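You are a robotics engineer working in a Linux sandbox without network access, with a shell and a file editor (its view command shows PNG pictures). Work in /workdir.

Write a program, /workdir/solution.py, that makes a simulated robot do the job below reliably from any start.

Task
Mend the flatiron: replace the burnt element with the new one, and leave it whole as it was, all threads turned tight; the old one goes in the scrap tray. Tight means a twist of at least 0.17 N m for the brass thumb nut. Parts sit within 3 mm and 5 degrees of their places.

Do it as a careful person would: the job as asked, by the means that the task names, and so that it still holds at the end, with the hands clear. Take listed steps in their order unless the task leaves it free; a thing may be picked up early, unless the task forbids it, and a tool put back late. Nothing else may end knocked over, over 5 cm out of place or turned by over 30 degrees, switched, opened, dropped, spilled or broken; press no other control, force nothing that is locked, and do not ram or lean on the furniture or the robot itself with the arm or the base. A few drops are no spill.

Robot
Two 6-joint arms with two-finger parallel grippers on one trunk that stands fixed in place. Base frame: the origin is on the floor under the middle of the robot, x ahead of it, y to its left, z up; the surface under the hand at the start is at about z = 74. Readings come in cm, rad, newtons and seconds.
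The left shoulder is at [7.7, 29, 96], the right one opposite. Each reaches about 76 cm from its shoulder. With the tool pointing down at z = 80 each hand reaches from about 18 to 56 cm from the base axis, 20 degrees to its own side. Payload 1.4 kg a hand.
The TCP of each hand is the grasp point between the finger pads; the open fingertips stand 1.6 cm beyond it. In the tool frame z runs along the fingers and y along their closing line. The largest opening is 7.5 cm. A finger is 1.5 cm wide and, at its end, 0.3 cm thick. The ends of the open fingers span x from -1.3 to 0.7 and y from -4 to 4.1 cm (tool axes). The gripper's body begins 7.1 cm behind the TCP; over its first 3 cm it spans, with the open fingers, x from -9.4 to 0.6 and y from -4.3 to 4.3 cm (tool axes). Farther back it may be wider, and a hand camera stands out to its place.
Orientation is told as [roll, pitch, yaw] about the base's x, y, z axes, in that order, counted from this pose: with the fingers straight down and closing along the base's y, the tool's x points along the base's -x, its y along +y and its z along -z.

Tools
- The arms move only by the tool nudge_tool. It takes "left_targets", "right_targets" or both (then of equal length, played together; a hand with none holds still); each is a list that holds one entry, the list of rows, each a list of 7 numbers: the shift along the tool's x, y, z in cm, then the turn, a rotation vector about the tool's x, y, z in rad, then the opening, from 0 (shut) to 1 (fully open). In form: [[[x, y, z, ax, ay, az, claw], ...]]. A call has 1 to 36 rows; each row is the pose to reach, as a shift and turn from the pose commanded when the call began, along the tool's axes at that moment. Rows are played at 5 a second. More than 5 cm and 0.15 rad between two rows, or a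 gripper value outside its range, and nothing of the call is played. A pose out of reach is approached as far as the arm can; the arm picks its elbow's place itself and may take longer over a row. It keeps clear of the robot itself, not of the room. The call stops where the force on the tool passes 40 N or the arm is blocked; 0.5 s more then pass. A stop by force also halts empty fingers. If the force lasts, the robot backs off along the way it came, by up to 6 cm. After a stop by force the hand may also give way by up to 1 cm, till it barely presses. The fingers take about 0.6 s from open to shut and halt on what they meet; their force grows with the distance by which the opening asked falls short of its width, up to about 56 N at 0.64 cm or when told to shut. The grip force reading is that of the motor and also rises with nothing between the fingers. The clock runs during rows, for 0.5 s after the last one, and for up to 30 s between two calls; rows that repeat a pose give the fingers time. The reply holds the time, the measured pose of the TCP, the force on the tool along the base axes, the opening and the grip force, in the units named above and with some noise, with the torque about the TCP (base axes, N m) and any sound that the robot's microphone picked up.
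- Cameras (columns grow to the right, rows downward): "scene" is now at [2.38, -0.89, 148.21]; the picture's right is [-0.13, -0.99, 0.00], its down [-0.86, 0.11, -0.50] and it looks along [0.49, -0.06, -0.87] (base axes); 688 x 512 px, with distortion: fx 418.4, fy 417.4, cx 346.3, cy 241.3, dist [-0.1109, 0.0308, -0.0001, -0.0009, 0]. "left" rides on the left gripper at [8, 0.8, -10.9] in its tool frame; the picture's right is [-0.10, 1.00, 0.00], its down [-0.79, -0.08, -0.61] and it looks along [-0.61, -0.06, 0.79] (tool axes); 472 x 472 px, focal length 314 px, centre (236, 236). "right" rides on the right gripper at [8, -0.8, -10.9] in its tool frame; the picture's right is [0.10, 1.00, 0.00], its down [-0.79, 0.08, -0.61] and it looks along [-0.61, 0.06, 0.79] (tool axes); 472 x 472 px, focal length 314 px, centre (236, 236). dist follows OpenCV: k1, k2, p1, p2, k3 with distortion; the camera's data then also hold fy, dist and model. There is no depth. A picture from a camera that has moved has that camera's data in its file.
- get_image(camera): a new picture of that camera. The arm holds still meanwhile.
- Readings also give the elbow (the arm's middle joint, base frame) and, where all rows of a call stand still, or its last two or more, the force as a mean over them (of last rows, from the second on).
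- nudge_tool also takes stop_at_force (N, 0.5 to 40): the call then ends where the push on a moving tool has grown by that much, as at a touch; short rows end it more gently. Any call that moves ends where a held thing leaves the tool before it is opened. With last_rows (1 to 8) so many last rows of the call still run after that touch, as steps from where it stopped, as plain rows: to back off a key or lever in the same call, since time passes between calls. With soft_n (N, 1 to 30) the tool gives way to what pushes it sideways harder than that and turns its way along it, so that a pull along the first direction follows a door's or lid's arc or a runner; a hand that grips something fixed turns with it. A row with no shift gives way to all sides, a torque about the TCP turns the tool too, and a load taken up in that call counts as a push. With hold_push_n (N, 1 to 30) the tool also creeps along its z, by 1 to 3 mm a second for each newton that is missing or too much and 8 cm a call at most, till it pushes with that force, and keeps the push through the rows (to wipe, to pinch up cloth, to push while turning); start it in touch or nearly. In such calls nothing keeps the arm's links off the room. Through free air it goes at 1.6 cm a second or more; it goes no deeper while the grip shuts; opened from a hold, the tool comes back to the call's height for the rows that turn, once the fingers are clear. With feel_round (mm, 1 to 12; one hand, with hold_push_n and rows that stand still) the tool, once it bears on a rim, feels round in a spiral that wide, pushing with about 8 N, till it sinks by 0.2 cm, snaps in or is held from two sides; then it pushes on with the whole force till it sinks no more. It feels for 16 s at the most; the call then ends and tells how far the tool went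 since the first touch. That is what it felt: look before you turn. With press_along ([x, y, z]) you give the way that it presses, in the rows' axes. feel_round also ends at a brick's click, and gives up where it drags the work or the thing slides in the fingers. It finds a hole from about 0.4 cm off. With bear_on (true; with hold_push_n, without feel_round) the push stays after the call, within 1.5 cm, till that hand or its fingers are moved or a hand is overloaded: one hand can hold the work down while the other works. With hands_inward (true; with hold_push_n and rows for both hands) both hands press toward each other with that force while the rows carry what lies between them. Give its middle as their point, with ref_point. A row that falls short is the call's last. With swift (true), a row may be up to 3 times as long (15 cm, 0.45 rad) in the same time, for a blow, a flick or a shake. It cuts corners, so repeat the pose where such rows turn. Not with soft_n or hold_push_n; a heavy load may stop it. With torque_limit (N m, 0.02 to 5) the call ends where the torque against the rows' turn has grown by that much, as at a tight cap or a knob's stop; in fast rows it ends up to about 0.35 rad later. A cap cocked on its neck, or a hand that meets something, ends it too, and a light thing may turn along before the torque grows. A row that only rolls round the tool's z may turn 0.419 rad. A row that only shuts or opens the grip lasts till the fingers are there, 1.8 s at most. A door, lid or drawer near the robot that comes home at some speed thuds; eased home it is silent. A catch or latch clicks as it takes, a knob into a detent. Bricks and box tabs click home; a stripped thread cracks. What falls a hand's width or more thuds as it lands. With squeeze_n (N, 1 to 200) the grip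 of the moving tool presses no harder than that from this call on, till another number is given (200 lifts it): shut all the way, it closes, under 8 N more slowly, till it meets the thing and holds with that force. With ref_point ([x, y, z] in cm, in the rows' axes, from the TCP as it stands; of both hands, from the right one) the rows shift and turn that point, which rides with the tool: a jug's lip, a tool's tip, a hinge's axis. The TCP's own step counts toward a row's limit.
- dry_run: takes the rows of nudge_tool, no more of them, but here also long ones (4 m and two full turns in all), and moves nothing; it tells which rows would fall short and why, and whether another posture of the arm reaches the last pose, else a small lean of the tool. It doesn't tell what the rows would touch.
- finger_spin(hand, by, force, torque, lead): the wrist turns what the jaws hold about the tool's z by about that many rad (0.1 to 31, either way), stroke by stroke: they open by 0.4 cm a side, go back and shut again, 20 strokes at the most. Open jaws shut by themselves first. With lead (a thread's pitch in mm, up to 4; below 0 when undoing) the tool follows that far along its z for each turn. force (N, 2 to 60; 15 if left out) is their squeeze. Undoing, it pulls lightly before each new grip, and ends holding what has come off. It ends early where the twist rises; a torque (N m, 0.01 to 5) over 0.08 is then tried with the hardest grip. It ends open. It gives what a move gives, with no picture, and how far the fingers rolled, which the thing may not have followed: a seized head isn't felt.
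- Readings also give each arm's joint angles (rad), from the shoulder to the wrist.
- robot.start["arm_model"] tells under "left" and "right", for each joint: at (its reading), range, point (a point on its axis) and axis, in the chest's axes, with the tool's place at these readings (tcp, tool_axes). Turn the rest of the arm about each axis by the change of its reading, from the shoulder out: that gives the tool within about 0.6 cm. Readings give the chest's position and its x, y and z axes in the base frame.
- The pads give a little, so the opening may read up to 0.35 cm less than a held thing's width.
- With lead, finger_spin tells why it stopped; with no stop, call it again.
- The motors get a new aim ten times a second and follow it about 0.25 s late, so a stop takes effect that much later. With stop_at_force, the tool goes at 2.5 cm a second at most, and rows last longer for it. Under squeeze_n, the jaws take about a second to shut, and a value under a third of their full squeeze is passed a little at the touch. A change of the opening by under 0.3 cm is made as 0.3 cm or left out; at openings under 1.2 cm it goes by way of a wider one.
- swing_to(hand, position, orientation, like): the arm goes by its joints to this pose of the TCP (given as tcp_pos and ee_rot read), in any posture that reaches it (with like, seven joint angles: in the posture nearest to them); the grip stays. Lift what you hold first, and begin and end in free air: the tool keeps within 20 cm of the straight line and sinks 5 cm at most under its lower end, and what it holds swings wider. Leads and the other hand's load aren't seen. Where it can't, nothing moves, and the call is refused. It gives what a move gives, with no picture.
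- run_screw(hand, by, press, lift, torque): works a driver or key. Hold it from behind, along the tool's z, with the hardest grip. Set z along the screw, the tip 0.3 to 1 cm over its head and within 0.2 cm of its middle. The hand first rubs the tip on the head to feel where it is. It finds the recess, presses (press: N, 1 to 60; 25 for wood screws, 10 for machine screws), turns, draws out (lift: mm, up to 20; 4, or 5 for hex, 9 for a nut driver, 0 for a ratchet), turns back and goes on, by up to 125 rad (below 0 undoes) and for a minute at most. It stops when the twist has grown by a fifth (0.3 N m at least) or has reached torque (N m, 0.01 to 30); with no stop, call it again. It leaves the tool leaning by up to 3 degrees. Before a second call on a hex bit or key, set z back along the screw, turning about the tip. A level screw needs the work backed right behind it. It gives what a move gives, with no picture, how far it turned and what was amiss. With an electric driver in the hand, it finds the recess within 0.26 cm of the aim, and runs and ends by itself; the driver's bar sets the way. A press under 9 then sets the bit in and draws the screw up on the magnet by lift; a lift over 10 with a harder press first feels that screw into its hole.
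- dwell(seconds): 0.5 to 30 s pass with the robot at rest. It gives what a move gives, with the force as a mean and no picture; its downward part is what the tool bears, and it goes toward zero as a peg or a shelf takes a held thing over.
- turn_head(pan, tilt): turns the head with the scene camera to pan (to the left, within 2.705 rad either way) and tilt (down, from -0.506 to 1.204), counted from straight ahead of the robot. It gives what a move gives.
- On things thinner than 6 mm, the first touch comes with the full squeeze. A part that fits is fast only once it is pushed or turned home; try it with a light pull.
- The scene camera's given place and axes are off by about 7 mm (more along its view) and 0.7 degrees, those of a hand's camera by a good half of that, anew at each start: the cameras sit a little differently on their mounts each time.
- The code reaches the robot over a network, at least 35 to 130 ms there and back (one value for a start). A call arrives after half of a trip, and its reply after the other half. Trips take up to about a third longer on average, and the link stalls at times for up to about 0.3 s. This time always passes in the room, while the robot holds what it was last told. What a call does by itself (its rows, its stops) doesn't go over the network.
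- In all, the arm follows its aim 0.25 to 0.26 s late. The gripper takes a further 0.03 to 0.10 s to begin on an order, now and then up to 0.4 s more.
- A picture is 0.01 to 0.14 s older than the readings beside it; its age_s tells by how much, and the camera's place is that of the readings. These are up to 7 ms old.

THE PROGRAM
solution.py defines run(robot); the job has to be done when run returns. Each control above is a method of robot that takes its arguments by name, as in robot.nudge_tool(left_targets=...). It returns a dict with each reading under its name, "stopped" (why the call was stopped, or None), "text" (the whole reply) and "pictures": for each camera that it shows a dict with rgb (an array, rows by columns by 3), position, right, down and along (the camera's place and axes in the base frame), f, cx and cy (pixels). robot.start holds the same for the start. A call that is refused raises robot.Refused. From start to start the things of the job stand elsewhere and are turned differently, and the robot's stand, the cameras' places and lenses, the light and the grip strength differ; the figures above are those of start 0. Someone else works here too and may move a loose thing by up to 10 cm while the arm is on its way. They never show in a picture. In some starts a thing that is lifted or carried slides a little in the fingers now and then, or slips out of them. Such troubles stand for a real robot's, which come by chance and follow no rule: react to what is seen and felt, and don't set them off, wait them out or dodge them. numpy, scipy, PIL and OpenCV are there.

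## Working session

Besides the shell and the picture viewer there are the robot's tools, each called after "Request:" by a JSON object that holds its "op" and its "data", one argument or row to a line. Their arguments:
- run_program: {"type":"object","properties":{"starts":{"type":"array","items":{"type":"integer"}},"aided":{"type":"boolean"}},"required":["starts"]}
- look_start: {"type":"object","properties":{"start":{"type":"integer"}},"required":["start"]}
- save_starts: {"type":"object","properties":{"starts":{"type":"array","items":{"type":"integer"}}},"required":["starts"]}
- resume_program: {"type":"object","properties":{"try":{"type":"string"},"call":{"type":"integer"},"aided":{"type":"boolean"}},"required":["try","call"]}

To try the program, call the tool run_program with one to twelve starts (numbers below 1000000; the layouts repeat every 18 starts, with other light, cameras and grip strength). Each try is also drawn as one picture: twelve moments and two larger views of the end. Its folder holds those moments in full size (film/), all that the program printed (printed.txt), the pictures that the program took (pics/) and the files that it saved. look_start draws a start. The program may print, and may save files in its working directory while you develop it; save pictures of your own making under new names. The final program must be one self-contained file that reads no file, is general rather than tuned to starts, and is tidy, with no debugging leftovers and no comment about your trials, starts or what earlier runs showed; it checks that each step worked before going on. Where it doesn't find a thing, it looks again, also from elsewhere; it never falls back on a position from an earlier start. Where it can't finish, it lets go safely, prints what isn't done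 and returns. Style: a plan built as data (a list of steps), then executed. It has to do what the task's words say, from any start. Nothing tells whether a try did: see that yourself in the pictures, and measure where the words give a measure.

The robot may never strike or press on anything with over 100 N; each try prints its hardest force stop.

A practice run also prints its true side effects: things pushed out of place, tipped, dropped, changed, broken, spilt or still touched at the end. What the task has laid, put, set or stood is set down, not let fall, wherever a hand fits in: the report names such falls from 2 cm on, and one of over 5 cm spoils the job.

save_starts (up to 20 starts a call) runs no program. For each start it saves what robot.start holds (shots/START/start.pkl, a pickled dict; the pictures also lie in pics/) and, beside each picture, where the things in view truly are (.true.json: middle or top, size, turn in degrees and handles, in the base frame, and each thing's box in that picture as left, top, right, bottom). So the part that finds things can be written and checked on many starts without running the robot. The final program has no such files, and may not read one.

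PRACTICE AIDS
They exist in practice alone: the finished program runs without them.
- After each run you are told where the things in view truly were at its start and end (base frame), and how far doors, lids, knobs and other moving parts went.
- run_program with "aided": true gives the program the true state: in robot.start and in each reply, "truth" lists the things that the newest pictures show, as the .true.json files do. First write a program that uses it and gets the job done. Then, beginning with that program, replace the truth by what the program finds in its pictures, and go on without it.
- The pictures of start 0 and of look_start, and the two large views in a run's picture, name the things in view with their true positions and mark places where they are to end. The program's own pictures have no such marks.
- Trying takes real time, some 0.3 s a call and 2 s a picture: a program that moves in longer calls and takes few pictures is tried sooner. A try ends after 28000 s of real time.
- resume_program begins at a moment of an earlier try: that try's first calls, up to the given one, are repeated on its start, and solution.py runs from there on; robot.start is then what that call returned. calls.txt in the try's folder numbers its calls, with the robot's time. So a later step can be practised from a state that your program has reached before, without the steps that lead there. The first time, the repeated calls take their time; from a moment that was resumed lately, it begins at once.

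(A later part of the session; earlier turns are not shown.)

```bash
cd /workdir; cat dev/src/00_head.py dev/src/10_geometry.py dev/src/25_parts.py dev/src/40_arm.py
```

```text
"""Mend the flatiron: strip it, swap the burnt element for the new one and build it up again.

Lengths are in cm, angles in rad. A pose is a 4 x 4 matrix; a step between two poses is a shift
and a rotation vector. The frame of every part of the iron has x toward the tip and its origin
in the part's underside.
"""
import collections
import functools
import itertools

import cv2
import numpy as np
from scipy.optimize import least_squares
from scipy.spatial.transform import Rotation


class Trouble(Exception):
    """A step did not work."""


# ---------------------------------------------------------------------------------- geometry

def vec(*values):
    return np.array(values, float)


def unit(v):
    return v / (np.linalg.norm(v, axis=-1, keepdims=True) + 1e-12)


def wrap(angle):
    return (angle + np.pi) % (2 * np.pi) - np.pi


def pose(position=(0, 0, 0), turn=(0, 0, 0)):
    position, turn = np.broadcast_arrays(np.array(position, float), np.array(turn, float))
    T = np.tile(np.eye(4), position.shape[:-1] + (1, 1))
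    T[..., :3, :3] = Rotation.from_rotvec(turn.reshape(-1, 3).copy()).as_matrix().reshape(turn.shape + (3,))
    T[..., :3, 3] = position
    return T


def flat(x=0., y=0., z=0., yaw=0.):
    x, y, z, yaw = np.broadcast_arrays(x, y, z, yaw)
    return pose(np.stack([x, y, z], -1), np.stack([0 * yaw, 0 * yaw, yaw], -1))


def inverse(T):
    return np.linalg.inv(T)


def apply(T, points):
    return np.asarray(points, float) @ np.swapaxes(T[..., :3, :3], -1, -2) + T[..., None, :3, 3]


def point(T, x=0., y=0., z=0.):
    return T[..., :3, :] @ vec(x, y, z, 1)


def yaw_of(T):
    return np.arctan2(T[..., 1, 0], T[..., 0, 0])


def tilt_of(T):
    return np.arccos(np.clip(T[2, 2], -1, 1))


def level(T, z):
    """The upright pose at height z that has the place and the heading of T."""
    return flat(T[0, 3], T[1, 3], z, yaw_of(T))


def raised(T, dz):
    return flat(z=dz) @ T


def step_between(A, B):
    return np.r_[B[:3, 3] - A[:3, 3], Rotation.from_matrix(B[:3, :3] @ A[:3, :3].T).as_rotvec()]


def stepped(T, step):
    """T shifted along the base axes and turned about its own origin."""
    result = pose(turn=step[3:]) @ T
    result[:3, 3] = T[:3, 3] + step[:3]
    return result


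def line(A, B, stride):
    """Poses on the straight way from A, left out, to B."""
    step = step_between(A, B)
    count = int(max(np.linalg.norm(step[:3]) / stride, np.linalg.norm(step[3:]) / 0.12)) + 1
    return [stepped(A, step * (k + 1) / count) for k in range(count)]


def apart(A, B):
    return np.linalg.norm(A[..., :2, 3] - B[..., :2, 3], axis=-1)


def downward(x, y, z, yaw=0., pitch=0., roll=0.):
    """A tool pose with the fingers down; at zero yaw the hand's camera is on the -x side."""
    return flat(x, y, z, yaw) @ pose(turn=(0, pitch, 0)) @ pose(turn=(roll, 0, 0)) @ np.diag([-1., 1, -1, 1])




# ------------------------------------------------------------------------------------- parts

FRONT_STUD, REAR_STUD, SHAFT, BLOCK = 3.7, -5.7, -1.0, -8.2
STUDS, STUD_TOP, THREAD, PITCH = (FRONT_STUD, REAR_STUD), 12.0, 0.6, 0.1


def stud_holes(z, radius=0.38):
    return [Prism(disc(x, 0, radius), z, z) for x in STUDS]


def element_shape(shade, edges="far foot"):
    sheet = boat((-9.48, -7.59, -4.48, -1.21, 2.01, 4.96, 7.42, 9.13), (4.17, 4.46, 4.56, 4.36, 3.73, 2.66, 1.29, 0.02))
    return [Prism(sheet, 0, 0.3, edges, shade), Prism(slab(BLOCK, 0, 1.67, 3.3, 0.2), 0.3, 1.75, "far near"),
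            *(Prism(disc(BLOCK, y, 0.33), 1.75, 1.95, "far near") for y in (-0.9, 0.9)), *stud_holes(0.3, 0.35)]


SOLE = boat((-10.21, -7.7, -4.39, -1.18, 2.06, 4.99, 7.75, 10.2), (4.81, 5.23, 5.32, 5.11, 4.48, 3.45, 1.95, 0.06))
PLATE = boat((-7.0, -4.48, -1.2, 1.98, 4.95, 7.45, 8.96), (4.39, 4.49, 4.28, 3.68, 2.57, 1.18, 0.02))
COVER = boat((-10.23, -9.99, -7.59, -4.45, -1.2, 2.09, 4.99, 7.76, 10.14),
             (4.6, 4.87, 5.24, 5.33, 5.13, 4.49, 3.45, 1.99, 0.15))
NUT = [Prism(disc(0, 0, 1.16), 1.45, 1.62, "far near", "brass"), Prism(disc(0, 0, 0.33), 1.62, 1.62),
       Prism(disc(0, 0, 1.2), 0.48, 1.45, "foot"), Prism(disc(0, 0, 0.8), 0, 0.48, "")]
SHAPES = {
    "board": [Prism(slab(0, 0, 82, 32), -0.9, 0, "far near", "wood")],
    "tray": [Prism(slab(0, 0, 21.5, 12.5, 0.75), 0, 2.8, "far foot", "red")],
    "soleplate": [Prism(SOLE, 0, 0.8, "far near", "grey"),
                  *(Prism(disc(x, 0, 0.29), 0.8, 11.9, "sides") for x in STUDS),
                  *(Prism(disc(x, 0, 0.2), 11.9, STUD_TOP, "far near") for x in STUDS)],
    "burnt element": element_shape("dull"),
    "new element": element_shape("grey"),
    "plate": [Prism(PLATE, 0, 0.8, "far foot", "grey"), Prism(slab(SHAFT, 0, 3.55, 3.55), 0.8, 1.6, "foot"),
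              Prism(slab(SHAFT, 0, 2.8, 2.8), 1.6, 2.2, ""), Prism(disc(SHAFT, 0, 1.0), 2.2, 2.5, "", "brass"),
              Prism(disc(SHAFT, 0, 0.38), 2.5, 5.1, ""), *stud_holes(0.8)],
    "cover": [Prism(COVER, 0, 3.41, "far near", "grey"), Prism(slab(-1.07, 0, 12.96, 4.6, 1.5), 3.41, 4.6, "far near"),
              *stud_holes(4.6), Prism(disc(SHAFT, 0, 0.55), 4.6, 4.6)],
    "knob": [Prism(disc(0, 0, 1.98), 0.07, 1.19, "far foot", "red"), Prism(disc(0, 0, 0.46), 1.19, 1.19)],
    "handle": [Prism(slab(-1.25, 0, 13.48, 2.56, 1.27), 3.38, 4.94, "far foot", "dark"),
               *(Prism(disc(x, 0, 1.13), 0, 3.38, "foot sides") for x in STUDS), *stud_holes(5.2, 0.59)],
    "front nut": NUT,
    "rear nut": NUT,
}
SEATS = {"burnt element": flat(z=0.8), "new element": flat(z=0.8), "plate": flat(z=1.1), "cover": flat(z=0.8),
         "knob": flat(SHAFT, z=5.4), "handle": flat(z=5.4),
         "front nut": flat(FRONT_STUD, z=10.6), "rear nut": flat(REAR_STUD, z=10.6)}

# How far above its seat a part meets the studs or the shaft, and its weight in N.
ENTRY = {"burnt element": 11.2, "new element": 11.2, "plate": 10.9, "cover": 8.0, "knob": 0.8, "handle": 6.6,
         "front nut": 1.4, "rear nut": 1.4}
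WEIGHT = {"soleplate": 5., "burnt element": 0.5, "new element": 0.5, "plate": 4., "cover": 1.8, "knob": 0.1,
          "handle": 0.7, "front nut": 0.2, "rear nut": 0.2}

# The room that a loose thing takes up; that of the board is the leaflet behind it.
ROUGH = boat((-10.2, 2, 10.2), (5.3, 5.0, 0.7))
BULK = {
    "robot": [Prism(slab(-10, 0, 50, 90), 0, 90), Prism(slab(-12.5, 0, 50, 74), 90, 200)],
    "board": [Prism(slab(0, 27 + 0.58 * low, 42, 21), 0, high)
              for low, high in itertools.pairwise((0, 3, 7, 10, 14, 18, 27))],
    "sticks": [Prism(slab(-2.3, 0, 12, 10), 0, 0.8)],
    "tray": SHAPES["tray"],
    "soleplate": [Prism(ROUGH, 0, 4.6), Prism(slab(-1.2, 0, 13.6, 4), 4.6, 12.6)],
    "burnt element": [Prism(ROUGH * 0.92, 0, 2)],
    "new element": [Prism(ROUGH * 0.92, 0, 2)],
    "plate": [Prism(ROUGH * [1.02, 0.9], -0.3, 2), Prism(slab(SHAFT, 0, 4, 4), 2, 5.1)],
    "cover": [Prism(ROUGH, 0, 4.6)],
    "knob": [Prism(slab(0, 0, 4.5, 4.5), 0, 1.3)],
    "handle": [Prism(slab(-1.25, 0, 13.5, 4.5), 0, 5.2)],
    "front nut": [Prism(slab(0, 0, 3.5, 3.5), 0, 1.6)],
    "rear nut": [Prism(slab(0, 0, 3.5, 3.5), 0, 1.6)],
}
FLOOR, STICK_HEIGHT, TRAY_FLOOR = 74.9, 0.8, 0.35


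class Hold(collections.namedtuple("Hold", "spot yaw pitch width opening")):
    """A way to grip a part: where the pads touch, how the hand is turned, and the fingers' gaps."""

    @property
    def tool(self):
        return downward(*self.spot, self.yaw, self.pitch) @ pose((0, 0, -1.0))


# The first hold of a part is the one that keeps the hand clear of the studs.
ACROSS, ALONG = np.pi, np.pi / 2
ELEMENT_HOLDS = [Hold((BLOCK, 0, 1.25), ACROSS, 0.1, 3.3, 5.0), Hold((BLOCK, 0, 1.25), ALONG, 0, 1.67, 3.4)]
NUT_HOLDS = [Hold((0, 0, 1.15), yaw, 0, 2.4, 3.8) for yaw in (ALONG, ACROSS)]
HOLDS = {
    "soleplate": [Hold((SHAFT, 0, 9.5), ACROSS, 0, 2.56, 4.4)],
    "burnt element": ELEMENT_HOLDS,
    "new element": ELEMENT_HOLDS,
    "plate": [Hold((SHAFT, 0.1, 1.6), ALONG, 0.17, 3.58, 5.0), Hold((SHAFT, 0, 1.6), ACROSS, 0, 3.58, 5.2)],
    "cover": [Hold((SHAFT, 0, 4.3), ACROSS, 0, 4.5, 6.2)],
    "knob": [Hold((0, 0, 0.9), yaw, 0, 3.9, 5.6) for yaw in (ACROSS, ALONG)],
    "handle": [Hold((SHAFT, 0, 4.1), ACROSS, 0, 2.56, 4.2)],
    "front nut": NUT_HOLDS,
    "rear nut": NUT_HOLDS,
}
WEDGE = Hold((-5, 0.1, 1.7), ALONG, 0.17, 6.0, 2.6)

# -------------------------------------------------------------------------------------- arms

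SHOULDER, UPPER_ARM, FOREARM, WRIST = 2.0, 26.4, 25.22, 7.4
LINKS = [((0, 0, 0), 2), ((SHOULDER, 0, 0), 1), ((0, 0, UPPER_ARM), 1),
         ((0, 0, FOREARM), 1), ((0, 0, WRIST), 0), ((0, 0, 0), 2)]
HAND = pose((4.4, 0, 16.63))
JOINT_LOW, JOINT_HIGH = vec(-1.5, -0.7, 0.2, -1.27, -1.5, -2.03), vec(1.5, 2.0, 2.7, 1.75, 1.5, 2.03)
SWING_PLAY, PITCH_FLEX, LEAN_FLEX = 0.0022, 0.012, 0.011
STIFFNESS = vec(8000, 8000, 8000, 2000, 1000, 1000)
MOST_LAG = vec(1.2, 1.2, 1.5, 0.06, 0.06, 0.06)
FULL_GAP = 7.5
FINGER = np.array([(0.843, 2.246, -5.365), (0.719, 0.691, -1.319), (0.65, 0.241, 1.498), (0.558, 0, 1.526),
                   (-0.518, 0, 1.577), (-1.67, 0, 0.16), (-2.834, 0.06, -1.162), (-8, 0, -7), (0.85, 2.3, -7)])


def fingers(gap):
    """The corners of both fingers as the hand's camera sees them, in the tool's frame."""
    return [(FINGER + [0, gap / 2, 0]) * [1, side, 1] for side in (-1, 1)]


def hand_hull(gap):
    """Points on the outside of the hand, in the tool's frame."""
    finger = [(0, 0.3, 1.6), (0.7, 0.8, -1.5), (-3, 0.3, -1.2), (0.8, 2.3, -5), (-5.5, 0.3, -4)]
    return np.array([(x, side * (gap / 2 + y), z) for x, y, z in finger for side in (-1, 1)]
                    + [(x, y, -6.8) for x in (-9.4, -6, -2.6, 0.8) for y in (-5.5, -2, 2, 5.5)]
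                    + [(x, y, -8.8) for x in (4, 7, 10) for y in (-3, 0, 3)]
                    + [(0, 0, 1.6), (-9.4, -4, -24), (-9.4, 4, -24)])


class Arm:
    """One arm. `pose` is where its tool is and `aim` where it is told to be, both corrected by
    the offsets of the joints; `command` is the aim as the robot itself reckons it. `grasp` is
    the pose of the `held` thing in the tool's frame, `load` its weight and `origin` where it lay."""

    def __init__(self, robot, name):
        self.robot, self.name = robot, name
        self.side = 1 if name == "left" else -1
        self.base = pose(vec(*robot.start["arm_model"][name]["point"][0][:2], 0) + robot.start["chest position"])
        self.frame, self.offsets, self.heading = np.eye(4), np.zeros(6), 0.
        self.take_readings(robot.start)
        self.command, self.aim, self.opening = self.reading, self.pose, self.gap
        self.held, self.hold, self.grasp, self.origin, self.load = None, None, None, None, 0.
        self.rest = downward(27, 42 * self.side, 100, 0.5 * self.side, -0.17)
        self.given_mount = inverse(self.reading) @ Picture.given_pose(robot.start["pictures"][name])
        self.mount = self.given_mount

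    def shift(self, T):
        """Correct the place at which the whole arm is taken to stand."""
        self.frame, self.base, self.command = T @ np.array([self.frame, self.base, self.command])
        self.take_readings(self.reply)
        self.aim = self.pose

    def forward(self, joints):
        T = self.base
        for (shift, axis), angle in zip(LINKS, np.moveaxis(joints, -1, 0)):
            T = T @ pose(shift, np.multiply.outer(angle, np.eye(3)[axis]))
        return T @ HAND

    def joints(self, tool):
        T = inverse(self.base) @ tool @ inverse(HAND)
        swing = np.arctan2(T[..., 1, 3], T[..., 0, 3])
        T = flat(yaw=-swing) @ T
        pitch = np.arctan2(T[..., 0, 2], T[..., 2, 2]) % (2 * np.pi)
        out, up = T[..., 0, 3] - SHOULDER - WRIST * np.sin(pitch), T[..., 2, 3] - WRIST * np.cos(pitch)
        elbow = np.arccos(np.clip((out ** 2 + up ** 2 - UPPER_ARM ** 2 - FOREARM ** 2)
                                  / (2 * UPPER_ARM * FOREARM), -1, 1))
        shoulder = np.arctan2(out, up) - np.arctan2(FOREARM * np.sin(elbow), UPPER_ARM + FOREARM * np.cos(elbow))
        return np.stack([swing, shoulder, elbow, pitch - shoulder - elbow,
                         -np.arcsin(np.clip(T[..., 1, 2], -1, 1)), np.arctan2(T[..., 1, 0], T[..., 1, 1])], -1)

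    def bend(self, joints):
        """How far the links are off their motors: the offsets, and the hand's weight on the wrist."""
        return (self.offsets + np.multiply.outer(np.sin(joints[..., 1:4].sum(-1)), PITCH_FLEX * np.eye(6)[3])
                - np.multiply.outer(np.sin(joints[..., 4]), LEAN_FLEX * np.eye(6)[4]))

    def motors(self, tool):
        joints = self.joints(tool)
        return joints - self.bend(joints - self.offsets)

    def leeway(self, tool):
        """Roughly how far the tool could go on from a pose; below zero it is out of reach."""
        motors = self.motors(tool)
        stretch = (UPPER_ARM + FOREARM) * (np.cos(JOINT_LOW[2] / 2) - np.cos(motors[..., 2] / 2))
        return np.minimum(stretch, 12 * np.minimum(motors - JOINT_LOW, JOINT_HIGH - motors).min(-1))

    def corrected(self, reading):
        """The true pose for a reading. The first joint has play and trails its motor."""
        joints = self.joints(reading)
        joints[0] = self.heading = np.clip(self.heading, joints[0] - SWING_PLAY, joints[0] + SWING_PLAY)
        return self.forward(joints + self.bend(joints))

    def sag(self, motors):
        """How far each newton in the hand turns the joints."""
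        heights = self.forward(motors[:, None] + 1e-3 * np.eye(7, 6))[..., 2, 3]
        return (heights[:, :6] - heights[:, 6:]) / 1e-3 / STIFFNESS

    def take_readings(self, reply):
        self.reading = self.frame @ downward(*reply[self.name + "_tcp_pos"], *reply[self.name + "_ee_rot"][::-1])
        self.pose = self.corrected(self.reading)
        self.gap = reply[self.name + "_finger_gap"]
        self.twist = reply[self.name + "_wrist_torque"][2]
        self.reply = reply

    def reset_aim(self):
        """In free air, tell the robot outright to stay where it is, so that its command is known."""
        position, orientation, joints = (list(self.reply[f"{self.name}_{key}"])
                                         for key in ("tcp_pos", "ee_rot", "joint angles"))
        self.command, self.aim = self.reading, self.pose
        self.take_readings(self.robot.swing_to(hand=self.name, position=position, orientation=orientation, like=joints))

    def follow(self, aims, load=None, **options):
        """Play these aims, one a row, and meanwhile take up or give off a load."""
        motors = self.motors(np.array(aims))
        loads = np.linspace(self.load, self.load if load is None else load, len(aims) + 1)[1:]
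        commands = self.forward(np.clip(motors + loads[:, None] * self.sag(motors), JOINT_LOW, JOINT_HIGH))
        self.load = loads[-1]
        for first in range(0, len(commands), 36):
            batch = commands[first:first + 36]
            rows = [[*step_between(np.eye(4), inverse(self.command) @ T).tolist(), min(self.opening / FULL_GAP, 1.)]
                    for T in batch]
            reply = self.robot.nudge_tool(**{self.name + "_targets": [rows]}, **options)
            self.take_readings(reply)
            self.command, self.aim = batch[-1], aims[first + len(batch) - 1]
            if reply["stopped"]:
                self.command, self.aim = self.reading, self.pose
                raise Trouble(f"the {self.name} arm was stopped: {reply['stopped']}")

    def swing(self, poses, pace=4.):
        """Go through poses by the joints, starting and ending gently."""
        corners = self.joints(np.array([self.aim, *poses]))
        joints = np.vstack([np.linspace(a, b, 6) for a, b in zip(corners, corners[1:])])
        steps = np.array([step_between(A, B) for A, B in itertools.pairwise(self.forward(joints))])
        sizes = np.maximum(np.linalg.norm(steps[:, :3], axis=1) / pace, np.linalg.norm(steps[:, 3:], axis=1) / 0.13)
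        clock = np.r_[0, np.cumsum(sizes + 1e-6)]
        rows = np.linspace(-0.6, clock[-1] + 0.6, int(clock[-1] + 1.2) + 2)[1:]
        self.follow(self.forward(np.array([np.interp(rows, clock, angles) for angles in joints.T]).T))

    def steer(self, target, gain=1., pace=1.):
        """One straight move to a target, aimed beyond it by as much as the tool now trails."""
        goal = stepped(self.pose, gain * step_between(self.pose, target))
        lag = np.clip(step_between(self.pose, self.aim), -MOST_LAG, MOST_LAG)
        self.follow(line(self.aim, stepped(goal, lag), pace))

    @property
    def pressure(self):
        """How far the aim lies below the tool; each cm is about 7 N."""
        return self.pose[2, 3] - self.aim[2, 3]

    def miss(self, target):
        return np.linalg.norm(step_between(self.pose, target) * [1, 1, 1, 8, 8, 8])

    def glide(self, goal, tolerance=0.15):
        """Go straight to a goal in short moves, then close in on it."""
        for waypoint in line(self.pose, goal, 2.5):
            self.steer(waypoint)
            if self.miss(waypoint) > 1.8:
                raise Trouble(f"the {self.name} hand is held up")
        for attempt in range(6):
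            if self.miss(goal) < tolerance * (1 + attempt / 5):
                return
            self.steer(goal, 0.7)
        if self.miss(goal) > tolerance + 0.45:
            raise Trouble(f"the {self.name} hand doesn't get to its place")

    def wiggle(self, radius=0.25):
        """Go round in a small circle while pressing only lightly."""
        angles, relief = np.arange(1, 8) * np.pi / 3, max(self.pressure - 0.55, 0)
        circle = flat(radius * np.cos(angles), radius * np.sin(angles), relief) @ self.aim
        self.follow([*circle, raised(self.aim, max(relief - 0.6, 0))])

    def set_fingers(self, opening, squeeze=200):
        self.opening = opening
        self.follow([self.aim], squeeze_n=squeeze)

    def wrist(self, tools):
        """Points on the motor that stands out ahead of the wrist."""
        middle, along = point(tools, *-point(HAND)), tools[..., :3, 2]
        across = unit(np.cross([0, 0, 1], middle - point(self.base)))
        return np.stack([middle + 10 * np.cross(along, across) + 3.5 * rim for rim in (along, across, -across)], -2)

    def hull(self, tools):
        """Points on the wrist, the hand and what it holds, for each of these poses."""
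        points = [hand_hull(max(self.gap, self.opening))]
        if self.held:
            points.append(apply(self.grasp, footprint(self.held)))
        return np.concatenate([self.wrist(tools), apply(tools, np.vstack(points))], -2)

    def photograph(self):
        data = self.robot.get_image(camera=self.name)["pictures"][self.name]
        self.pose = self.corrected(self.frame @ Picture.given_pose(data) @ inverse(self.given_mount))
        return self.develop(data)

    def develop(self, data):
        picture = Picture(data, self.mount)
        for finger in fingers(self.gap):
            picture.blank(finger[1:7])
            picture.blank(finger[[0, 1, 6, 7, 8]])
        picture.blank(np.array([(0.8, y, z) for y in (-7, 7) for z in (-5.6, -10)]))
        picture.tool, picture.eye = self.pose, self.pose @ self.mount
        return picture
```

```bash
cd /workdir; cat dev/src/20_shapes.py dev/src/30_vision.py dev/src/45_calibration.py
```

```text
# ------------------------------------------------------------------------------------ shapes

def disc(x, y, radius):
    angles = np.arange(20) * np.pi / 10
    return np.c_[x + radius * np.cos(angles), y + radius * np.sin(angles)]


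def slab(x, y, length, width, corner=0.):
    """A rectangle with rounded corners."""
    arc = np.linspace(0, np.pi / 2, 6) if corner else vec(0)
    return np.vstack([
        vec(x + sx * (length / 2 - corner), y + sy * (width / 2 - corner))
        + corner * np.c_[np.cos(arc + k * np.pi / 2), np.sin(arc + k * np.pi / 2)]
        for k, (sx, sy) in enumerate([(1, 1), (-1, 1), (-1, -1), (1, -1)])])


def boat(stations, half_widths):
    side = np.c_[stations, half_widths]
    return np.vstack([side * [1, -1], side[::-1]])


class Prism:
    """A convex upright prism; without height it is a mark or the mouth of a hole.

    Its `edges` are those that show in a picture: the far and the near rim of the top,
    the foot, and the upright sides. `shade` is the look of its top.
    """

    def __init__(self, outline, bottom, top, edges="far near foot sides", shade=None):
        self.outline, self.bottom, self.top, self.edges, self.shade = outline, bottom, top, edges, shade
        sides = np.roll(outline, -1, 0) - outline
        lengths = np.linalg.norm(sides, axis=1)
        self.normals = unit(sides)[:, ::-1] * [1, -1]
        self.limits = (self.normals * outline).sum(1)
        count = int(np.clip(lengths.sum() / 0.35, 14, 200))
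        along = (np.arange(count) + 0.5) * lengths.sum() / count
        self.side = np.searchsorted(np.cumsum(lengths), along)
        self.tangents = np.c_[unit(sides)[self.side], np.zeros(count)]
        rest = along - (np.cumsum(lengths) - lengths)[self.side]
        self.rim = outline[self.side] + rest[:, None] * self.tangents[:, :2]

    def outside(self, points):
        """How far points lie outside the outline."""
        return (points[..., :2] @ self.normals.T - self.limits).max(-1)

    def contour(self, eye):
        """Points of the edges that face an eye or stand out against the background, with tangents."""
        ahead = self.normals @ eye[:2] - self.limits
        height = self.top - self.bottom
        rim = np.c_[self.rim, np.full(len(self.rim), self.top)]
        wall = ahead[self.side] * height / ((eye - rim) ** 2).sum(1)
        top = np.where(wall > 0, "near" in self.edges, "far" in self.edges)
        foot = (wall > 0.008) & ("foot" in self.edges)
        points, tangents = [rim[top], rim[foot] - [0, 0, height]], [self.tangents[top], self.tangents[foot]]
        if "sides" in self.edges:
            heights = np.arange(self.bottom + 0.2, self.top - 0.1, 0.3)
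            for corner in self.outline[(ahead > 0) != np.roll(ahead > 0, 1)]:
                points.append(np.c_[np.tile(corner, (len(heights), 1)), heights])
                tangents.append(np.tile([0., 0, 1], (len(heights), 1)))
        return np.vstack(points), np.vstack(tangents)

    def hides(self, points, eye):
        normals = np.vstack([np.c_[self.normals, np.zeros(len(self.normals))], [0, 0, 1], [0, 0, -1]])
        room = np.r_[self.limits, self.top, -self.bottom] - 0.02 - points @ normals.T
        rate = (eye - points) @ normals.T + 1e-9
        enter = np.where(rate < 0, room / rate, 0).max(1)
        return enter < np.where(rate > 0, room / rate, 1).min(1)

    def moved(self, T, shown=True):
        outline = self.outline @ T[:2, :2].T + T[:2, 3]
        return Prism(outline, self.bottom + T[2, 3], self.top + T[2, 3], *([self.edges, self.shade] if shown else [""]))

    def corners(self):
        return np.array([(x, y, z) for x, y in self.outline for z in (self.bottom, self.top)])

    def face(self):
        """Points spread over the top."""
        middle, rim = self.rim.mean(0), self.rim[::len(self.rim) // 10]
        spots = np.vstack([middle + share * (rim - middle) for share in (0.5, 0.8)])
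        return np.c_[spots, np.full(len(spots), self.top)]


class Wire:
    """A chain of straight edges that hides nothing."""

    def __init__(self, corners):
        legs = [np.linspace(a, b, 5 + int(np.linalg.norm(b - a) / 0.2))[1:-1] for a, b in zip(corners, corners[1:])]
        self.points = np.vstack(legs)
        self.tangents = unit(np.vstack([np.gradient(leg, axis=0) for leg in legs]))

    def contour(self, eye):
        return self.points, self.tangents

    def hides(self, points, eye):
        return np.zeros(len(points), bool)


def hidden(shape, points, eye):
    return np.any([prism.hides(points, eye) for prism in shape], axis=0)


def contour(shape, eye):
    """The edge points of a list of prisms that an eye can see, and their tangents."""
    points, tangents = (np.vstack(column) for column in zip(*(prism.contour(eye) for prism in shape)))
    seen = ~hidden(shape, points, eye)
    return points[seen], tangents[seen]
# ------------------------------------------------------------------------------------ vision

class Picture:
    """A camera's picture with the camera's pose; `free` marks what the gripper doesn't hide."""

    def __init__(self, data, eye=None):
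        self.rgb = cv2.GaussianBlur(np.asarray(data["rgb"], np.float32), (0, 0), 0.6)
        self.focal = vec(data["f"], data.get("fy", data["f"]))
        self.centre = vec(data["cx"], data["cy"]) - 0.5
        self.dist = data.get("dist", np.zeros(5))
        self.given = self.given_pose(data)
        self.eye = self.given if eye is None else eye
        self.free = np.pad(np.ones(np.array(self.rgb.shape[:2]) - 6, np.uint8), 3)

    @staticmethod
    def given_pose(data):
        axes = np.array([data["right"], data["down"], data["along"]]).T
        return pose(data["position"], Rotation.from_matrix(axes).as_rotvec())

    def project(self, points):
        local = (points - self.eye[:3, 3]) @ self.eye[:3, :3]
        x, y = np.moveaxis(local[..., :2] / np.maximum(local[..., 2:], 0.5), -1, 0)
        k1, k2, p1, p2, k3 = self.dist
        r2 = np.minimum(x * x + y * y, 2)
        radial = 1 + r2 * (k1 + r2 * (k2 + r2 * k3))
        bent = [x * radial + 2 * p1 * x * y + p2 * (r2 + 2 * x * x),
                y * radial + 2 * p2 * x * y + p1 * (r2 + 2 * y * y)]
        return np.stack(bent, -1) * self.focal + self.centre

    def blank(self, points):
        """Leave out the part of the picture that the hull of these points covers."""
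        hull = cv2.convexHull(self.project(points).round().astype(np.int32))
        cv2.fillConvexPoly(self.free, hull, 0)
        cv2.polylines(self.free, [hull], True, 0, 5)

    def sample(self, pixels, image=None):
        grid = np.array(pixels, np.float32, ndmin=3)
        values = cv2.remap(self.rgb if image is None else image, grid, None, cv2.INTER_LINEAR,
                           borderMode=cv2.BORDER_REPLICATE)
        return values if np.ndim(pixels) == 3 else values[0]

    def shows(self, points):
        return self.sample(self.project(points), self.free) > 0

    def nearest_edges(self, points, tangents, reach):
        """Seek an edge across each tangent: its pixel, its normal and its clearness from 0 to 1."""
        pixels = self.project(points)
        along = unit(self.project(points + 0.01 * tangents) - pixels)
        across = along[:, ::-1] * [1, -1]
        offsets = np.arange(-np.ceil(reach) - 1.5, np.ceil(reach) + 1.6, 0.5)
        line = pixels[:, None] + offsets[:, None] * across[:, None]
        colour = sum(self.sample(line + k * along[:, None]) for k in (-1, 0, 1)) / 3
        slope = np.linalg.norm(colour[:, 2:] - colour[:, :-2], axis=2)
        contrast = (slope / (colour[:, 1:-1].mean(2) + 40))[:, 1:-1]
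        before, here, after = slope[:, :-2], slope[:, 1:-1], slope[:, 2:]
        offsets = offsets[2:-2]
        merit = ((here >= before) & (here > after)) * contrast / (contrast + 0.3)
        best = np.arange(len(points)), np.argmax(merit * np.exp(-(offsets / reach) ** 2), axis=1)
        finer = 0.25 * (after - before)[best] / np.maximum((2 * here - before - after)[best], 1e-6)
        clear = (merit[best] > 0) * np.clip((contrast[best] - 0.025) / 0.06, 0, 1)
        return pixels + (offsets[best[1]] + np.clip(finer, -0.5, 0.5))[:, None] * across, across, clear


def shade_map(rgb, shade, usual):
    """How well colours suit a shade, from 0 to 1; `usual` is the picture's middle brightness."""
    bright = rgb.max(-1) / usual
    vivid = (rgb.max(-1) - rgb.min(-1)) / (rgb.max(-1) + 8)
    red = (0.6 - (rgb[..., 1] + 5) / (rgb[..., 0] + 5)) / 0.1
    terms = {"red": [red], "brass": [(vivid - 0.55) / 0.12, 1.5 - red], "grey": [(0.36 - vivid) / 0.1],
             "dark": [(0.6 - bright) / 0.2], "dull": [(0.9 - bright) / 0.2, 1 - red],
             "wood": [(vivid - 0.25) / 0.1, 1 - red, (bright - 0.6) / 0.3]}[shade]
    return np.clip(np.min(terms, axis=0), 0, 1)


def plan_view(picture, middle, half, cell):
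    """A level plane as seen from above: its colours, and its edges as complex numbers at twice their angle."""
    x, y = np.meshgrid(*[np.arange(-half, half + 1) * cell] * 2)
    points = middle + np.stack([x, y, 0 * x], -1)
    pixels_per_cell = picture.focal[0] * cell / np.linalg.norm(middle - picture.eye[:3, 3])
    rgb = picture.sample(picture.project(points), cv2.GaussianBlur(picture.rgb, (0, 0), 0.45 * pixels_per_cell))
    free = cv2.erode(picture.shows(points).astype(np.uint8), np.ones((3, 3), np.uint8))
    slope = (cv2.Sobel(rgb, -1, 1, 0) + 1j * cv2.Sobel(rgb, -1, 0, 1)) / 4
    edges = (slope ** 2).sum(-1) / (rgb.mean(-1) + 40) ** 2
    return rgb, (free * edges / (np.abs(edges) + 0.02)).astype(np.complex64), free


def search(shape, guess, picture, radius, turn):
    """The likeliest poses of a shape within a radius and a turn of a guess, with scores up to 1."""
    size = max(np.linalg.norm(prism.outline, axis=1).max() for prism in shape)
    cell = max(size / 45, 0.08, np.linalg.norm(guess[:3, 3] - picture.eye[:3, 3]) / picture.focal[0])
    shifts, margin = int(radius / cell) + 1, int(size / cell) + 2
    view = functools.cache(lambda z: plan_view(picture, guess[:3, 3] + [0, 0, z], shifts + margin, cell))
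    usual = np.median(picture.rgb.max(-1)[picture.free > 0])
    shades = functools.cache(lambda z, shade: shade_map(view(z)[0], shade, usual) * view(z)[2])

    def window(image, spot):
        column, row = np.round(spot[:2] / cell).astype(int) + margin
        return image[row:row + 2 * shifts + 1, column:column + 2 * shifts + 1]

    found = []
    for yaw in yaw_of(guess) + np.linspace(-turn, turn, 2 * int(np.ceil(turn * size / cell / 1.5)) + 1):
        eye, turned = point(inverse(flat(*guess[:3, 3], yaw)) @ picture.eye), flat(yaw=yaw)
        points, tangents = contour(shape, eye)
        chosen = np.flatnonzero(tangents[:, 2] == 0)[::1 + len(points) // 130]
        outline = sum(window(view(spot[2])[1], spot) * -complex(x, -y) ** 2
                      for spot, (x, y, _) in zip(apply(turned, points[chosen]), apply(turned, tangents[chosen])))
        faces = [window(shades(prism.top, prism.shade), spot) for prism in shape if prism.shade
                 for spot in apply(turned, prism.face()[~hidden(shape, prism.face(), eye)])]
        score = 0.7 * outline.real / len(chosen) + 0.3 * sum(faces) / max(len(faces), 1)
        for _ in range(3):
            row, column = np.unravel_index(score.argmax(), score.shape)
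            place = guess[:3, 3] + cell * vec(column - shifts, row - shifts, 0)
            found.append((score[row, column], flat(*place, yaw)))
            score[max(row - 4, 0):row + 5, max(column - 4, 0):column + 5] = -1
    best = []
    for score, T in sorted(found, key=lambda entry: -entry[0]):
        if all(np.linalg.norm(step_between(T, other) * np.repeat([1, size], 3)) > 4 * cell for _, other in best):
            best.append((score, T))
        if len(best) == 3:
            break
    return best


def fit(shape, guess, pictures, spread, reaches=(6, 4, 3, 2, 2, 1.5), start=None):
    """Draw a shape onto the edges in pictures; `spread` is how far each freedom may be off the guess.

    Gives the pose, the share of the edge points in view that lie on an edge, and the share in view.
    """
    T = guess if start is None else start
    prior = 1 / np.array(spread, float) ** 2
    for reach in reaches:
        slopes, misses, clear, in_view = [], [], [], []
        for picture in pictures:
            points, tangents = contour(shape, point(inverse(T) @ picture.eye))
            shown = picture.shows(apply(T, points))
            in_view.extend(shown)
            if shown.any():
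                points, tangents = points[shown], tangents[shown]
                edges, across, clearness = picture.nearest_edges(apply(T, points), tangents @ T[:3, :3].T, reach)
                moved = picture.project(apply(T @ pose(*np.split(1e-4 * np.eye(7, 6), 2, axis=1)), points))
                miss = ((edges - moved) * across).sum(-1)
                slopes.append((miss[6] - miss[:6]).T / 1e-4)
                misses.append(miss[6])
                clear.append(clearness)
        if not misses:
            return T, 0., 0.
        J, miss, clear = np.vstack(slopes), np.concatenate(misses), np.concatenate(clear)
        off, step = step_between(np.eye(4), inverse(guess) @ T), np.zeros(6)
        for scale in (0.6, 0.4, 0.3):
            weight = clear / (1 + ((miss - J @ step) / (scale * reach)) ** 2)
            step = np.linalg.solve(J.T * weight @ J + np.diag(prior), J.T @ (weight * miss) - prior * off)
        T = T @ pose(step[:3], step[3:])
    return T, np.mean(clear * (np.abs(miss - J @ step) < 1.2)), np.mean(in_view)




# ------------------------------------------------------------------------------- calibration

def features(picture):
    """Keypoints of a picture as rays in the camera's frame, and their descriptors."""
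    grey = cv2.cvtColor(picture.rgb, cv2.COLOR_RGB2GRAY)
    grey = np.clip(grey * 150 / np.median(grey[picture.free > 0]), 0, 255).astype(np.uint8)
    sift = cv2.SIFT_create(contrastThreshold=0.02, sigma=1.3, enable_precise_upscale=True)
    keys, descriptors = sift.detectAndCompute(grey, cv2.erode(picture.free, np.ones((9, 9), np.uint8)))
    if len(keys) < 20:
        return np.zeros((2, 3)), np.zeros((2, 128), np.float32)
    small = np.array([key.size < 14 for key in keys])
    bent = (np.array([key.pt for key in keys])[small] - picture.centre) / picture.focal
    rays = cv2.undistortPoints(bent[:, None], np.eye(3), picture.dist)[:, 0]
    return np.c_[rays, np.ones(len(rays))], descriptors[small]


def matches(pictures):
    """Rays to the same spot from two pictures: the pictures' numbers and the rays, pair by pair."""
    found, numbers, rays = [features(picture) for picture in pictures], [], []
    for i, j in itertools.combinations(range(len(pictures)), 2):
        pairs = np.array([(found[i][0][best.queryIdx], found[j][0][best.trainIdx])
                          for best, next_best in cv2.BFMatcher().knnMatch(found[i][1], found[j][1], k=2)
                          if best.distance < 0.7 * next_best.distance])
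        if len(pairs) >= 15:
            agree = cv2.findEssentialMat(pairs[:, 0, :2].copy(), pairs[:, 1, :2].copy(), np.eye(3),
                                         cv2.RANSAC, 0.99, 0.0025)[1]
            if agree is not None and agree.sum() >= 12:
                rays.extend(pairs[agree.ravel() > 0])
                numbers.extend([(i, j)] * int(agree.sum()))
    return np.array(numbers), np.array(rays)


def ray_misses(eyes, numbers, rays):
    """The angles by which matched rays fail to meet."""
    first, second = np.einsum("nkab,nkb->kna", eyes[numbers][..., :3, :3], unit(rays))
    baseline = eyes[numbers[:, 0], :3, 3] - eyes[numbers[:, 1], :3, 3]
    one, other = np.cross(baseline, first), np.cross(baseline, second)
    return (one * second).sum(1) / np.sqrt((one ** 2 + other ** 2).sum(1))


def mount_from_fingers(arm, pictures):
    """The pose of a hand's camera on its tool. In the mean of many pictures only the fingers are sharp."""
    mean = Picture({**arm.robot.start["pictures"][arm.name], "rgb": np.mean([p.rgb for p in pictures], 0)}, arm.mount)
    shift, share, _ = fit([Wire(finger[:7]) for finger in fingers(arm.gap)], np.eye(4), [mean],
                          [0.6] * 3 + [0.008] * 3, (30, 20, 15, 10, 6, 4, 3, 2))
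    if share < 0.8:
        raise Trouble(f"the {arm.name} camera doesn't show the fingers")
    return inverse(shift) @ arm.mount


def calibrate(scene, views):
    """Set the offsets of the arms' joints so that all pictures agree; gives the scene camera's error."""
    numbers, rays = matches([scene] + [picture for pictures in views.values() for picture in pictures])
    if len(rays) < 500:
        raise Trouble("the pictures have too little in common")
    numbers, rays = (column[::1 + len(rays) // 8000] for column in (numbers, rays))
    motors = {arm: arm.motors(np.array([picture.tool for picture in views[arm]])) for arm in views}
    mounts = {arm: arm.mount for arm in views}
    spread = np.repeat([0.7, 0.012] + [0.02, 0.045, 0.05, 0.004, 0.7] * len(views), 3)

    def misses(unknowns):
        values = unknowns * spread
        eyes = [scene.given @ pose(values[:3], values[3:6])]
        for arm, own in zip(views, values[6:].reshape(-1, 15)):
            arm.offsets, arm.mount = own[:6], pose(own[6:9], own[9:12]) @ mounts[arm]
            eyes.extend(pose(own[12:]) @ arm.forward(motors[arm] + arm.bend(motors[arm])) @ arm.mount)
        return ray_misses(np.array(eyes), numbers, rays)

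    best = np.zeros(len(spread))
    for scale in (0.05, 0.01, 0.003, 0.0015):
        best = least_squares(lambda x: np.r_[np.arctan(misses(x) / scale) * np.sqrt(600 / len(rays)), x],
                             best, max_nfev=10).x
    if np.median(np.abs(misses(best))) > 0.003:
        raise Trouble("the pictures don't agree")
    for arm, own in zip(views, (best * spread)[6:].reshape(-1, 15)):
        arm.shift(pose(own[12:]))
    return pose(*(best * spread)[:6].reshape(2, 3))
```

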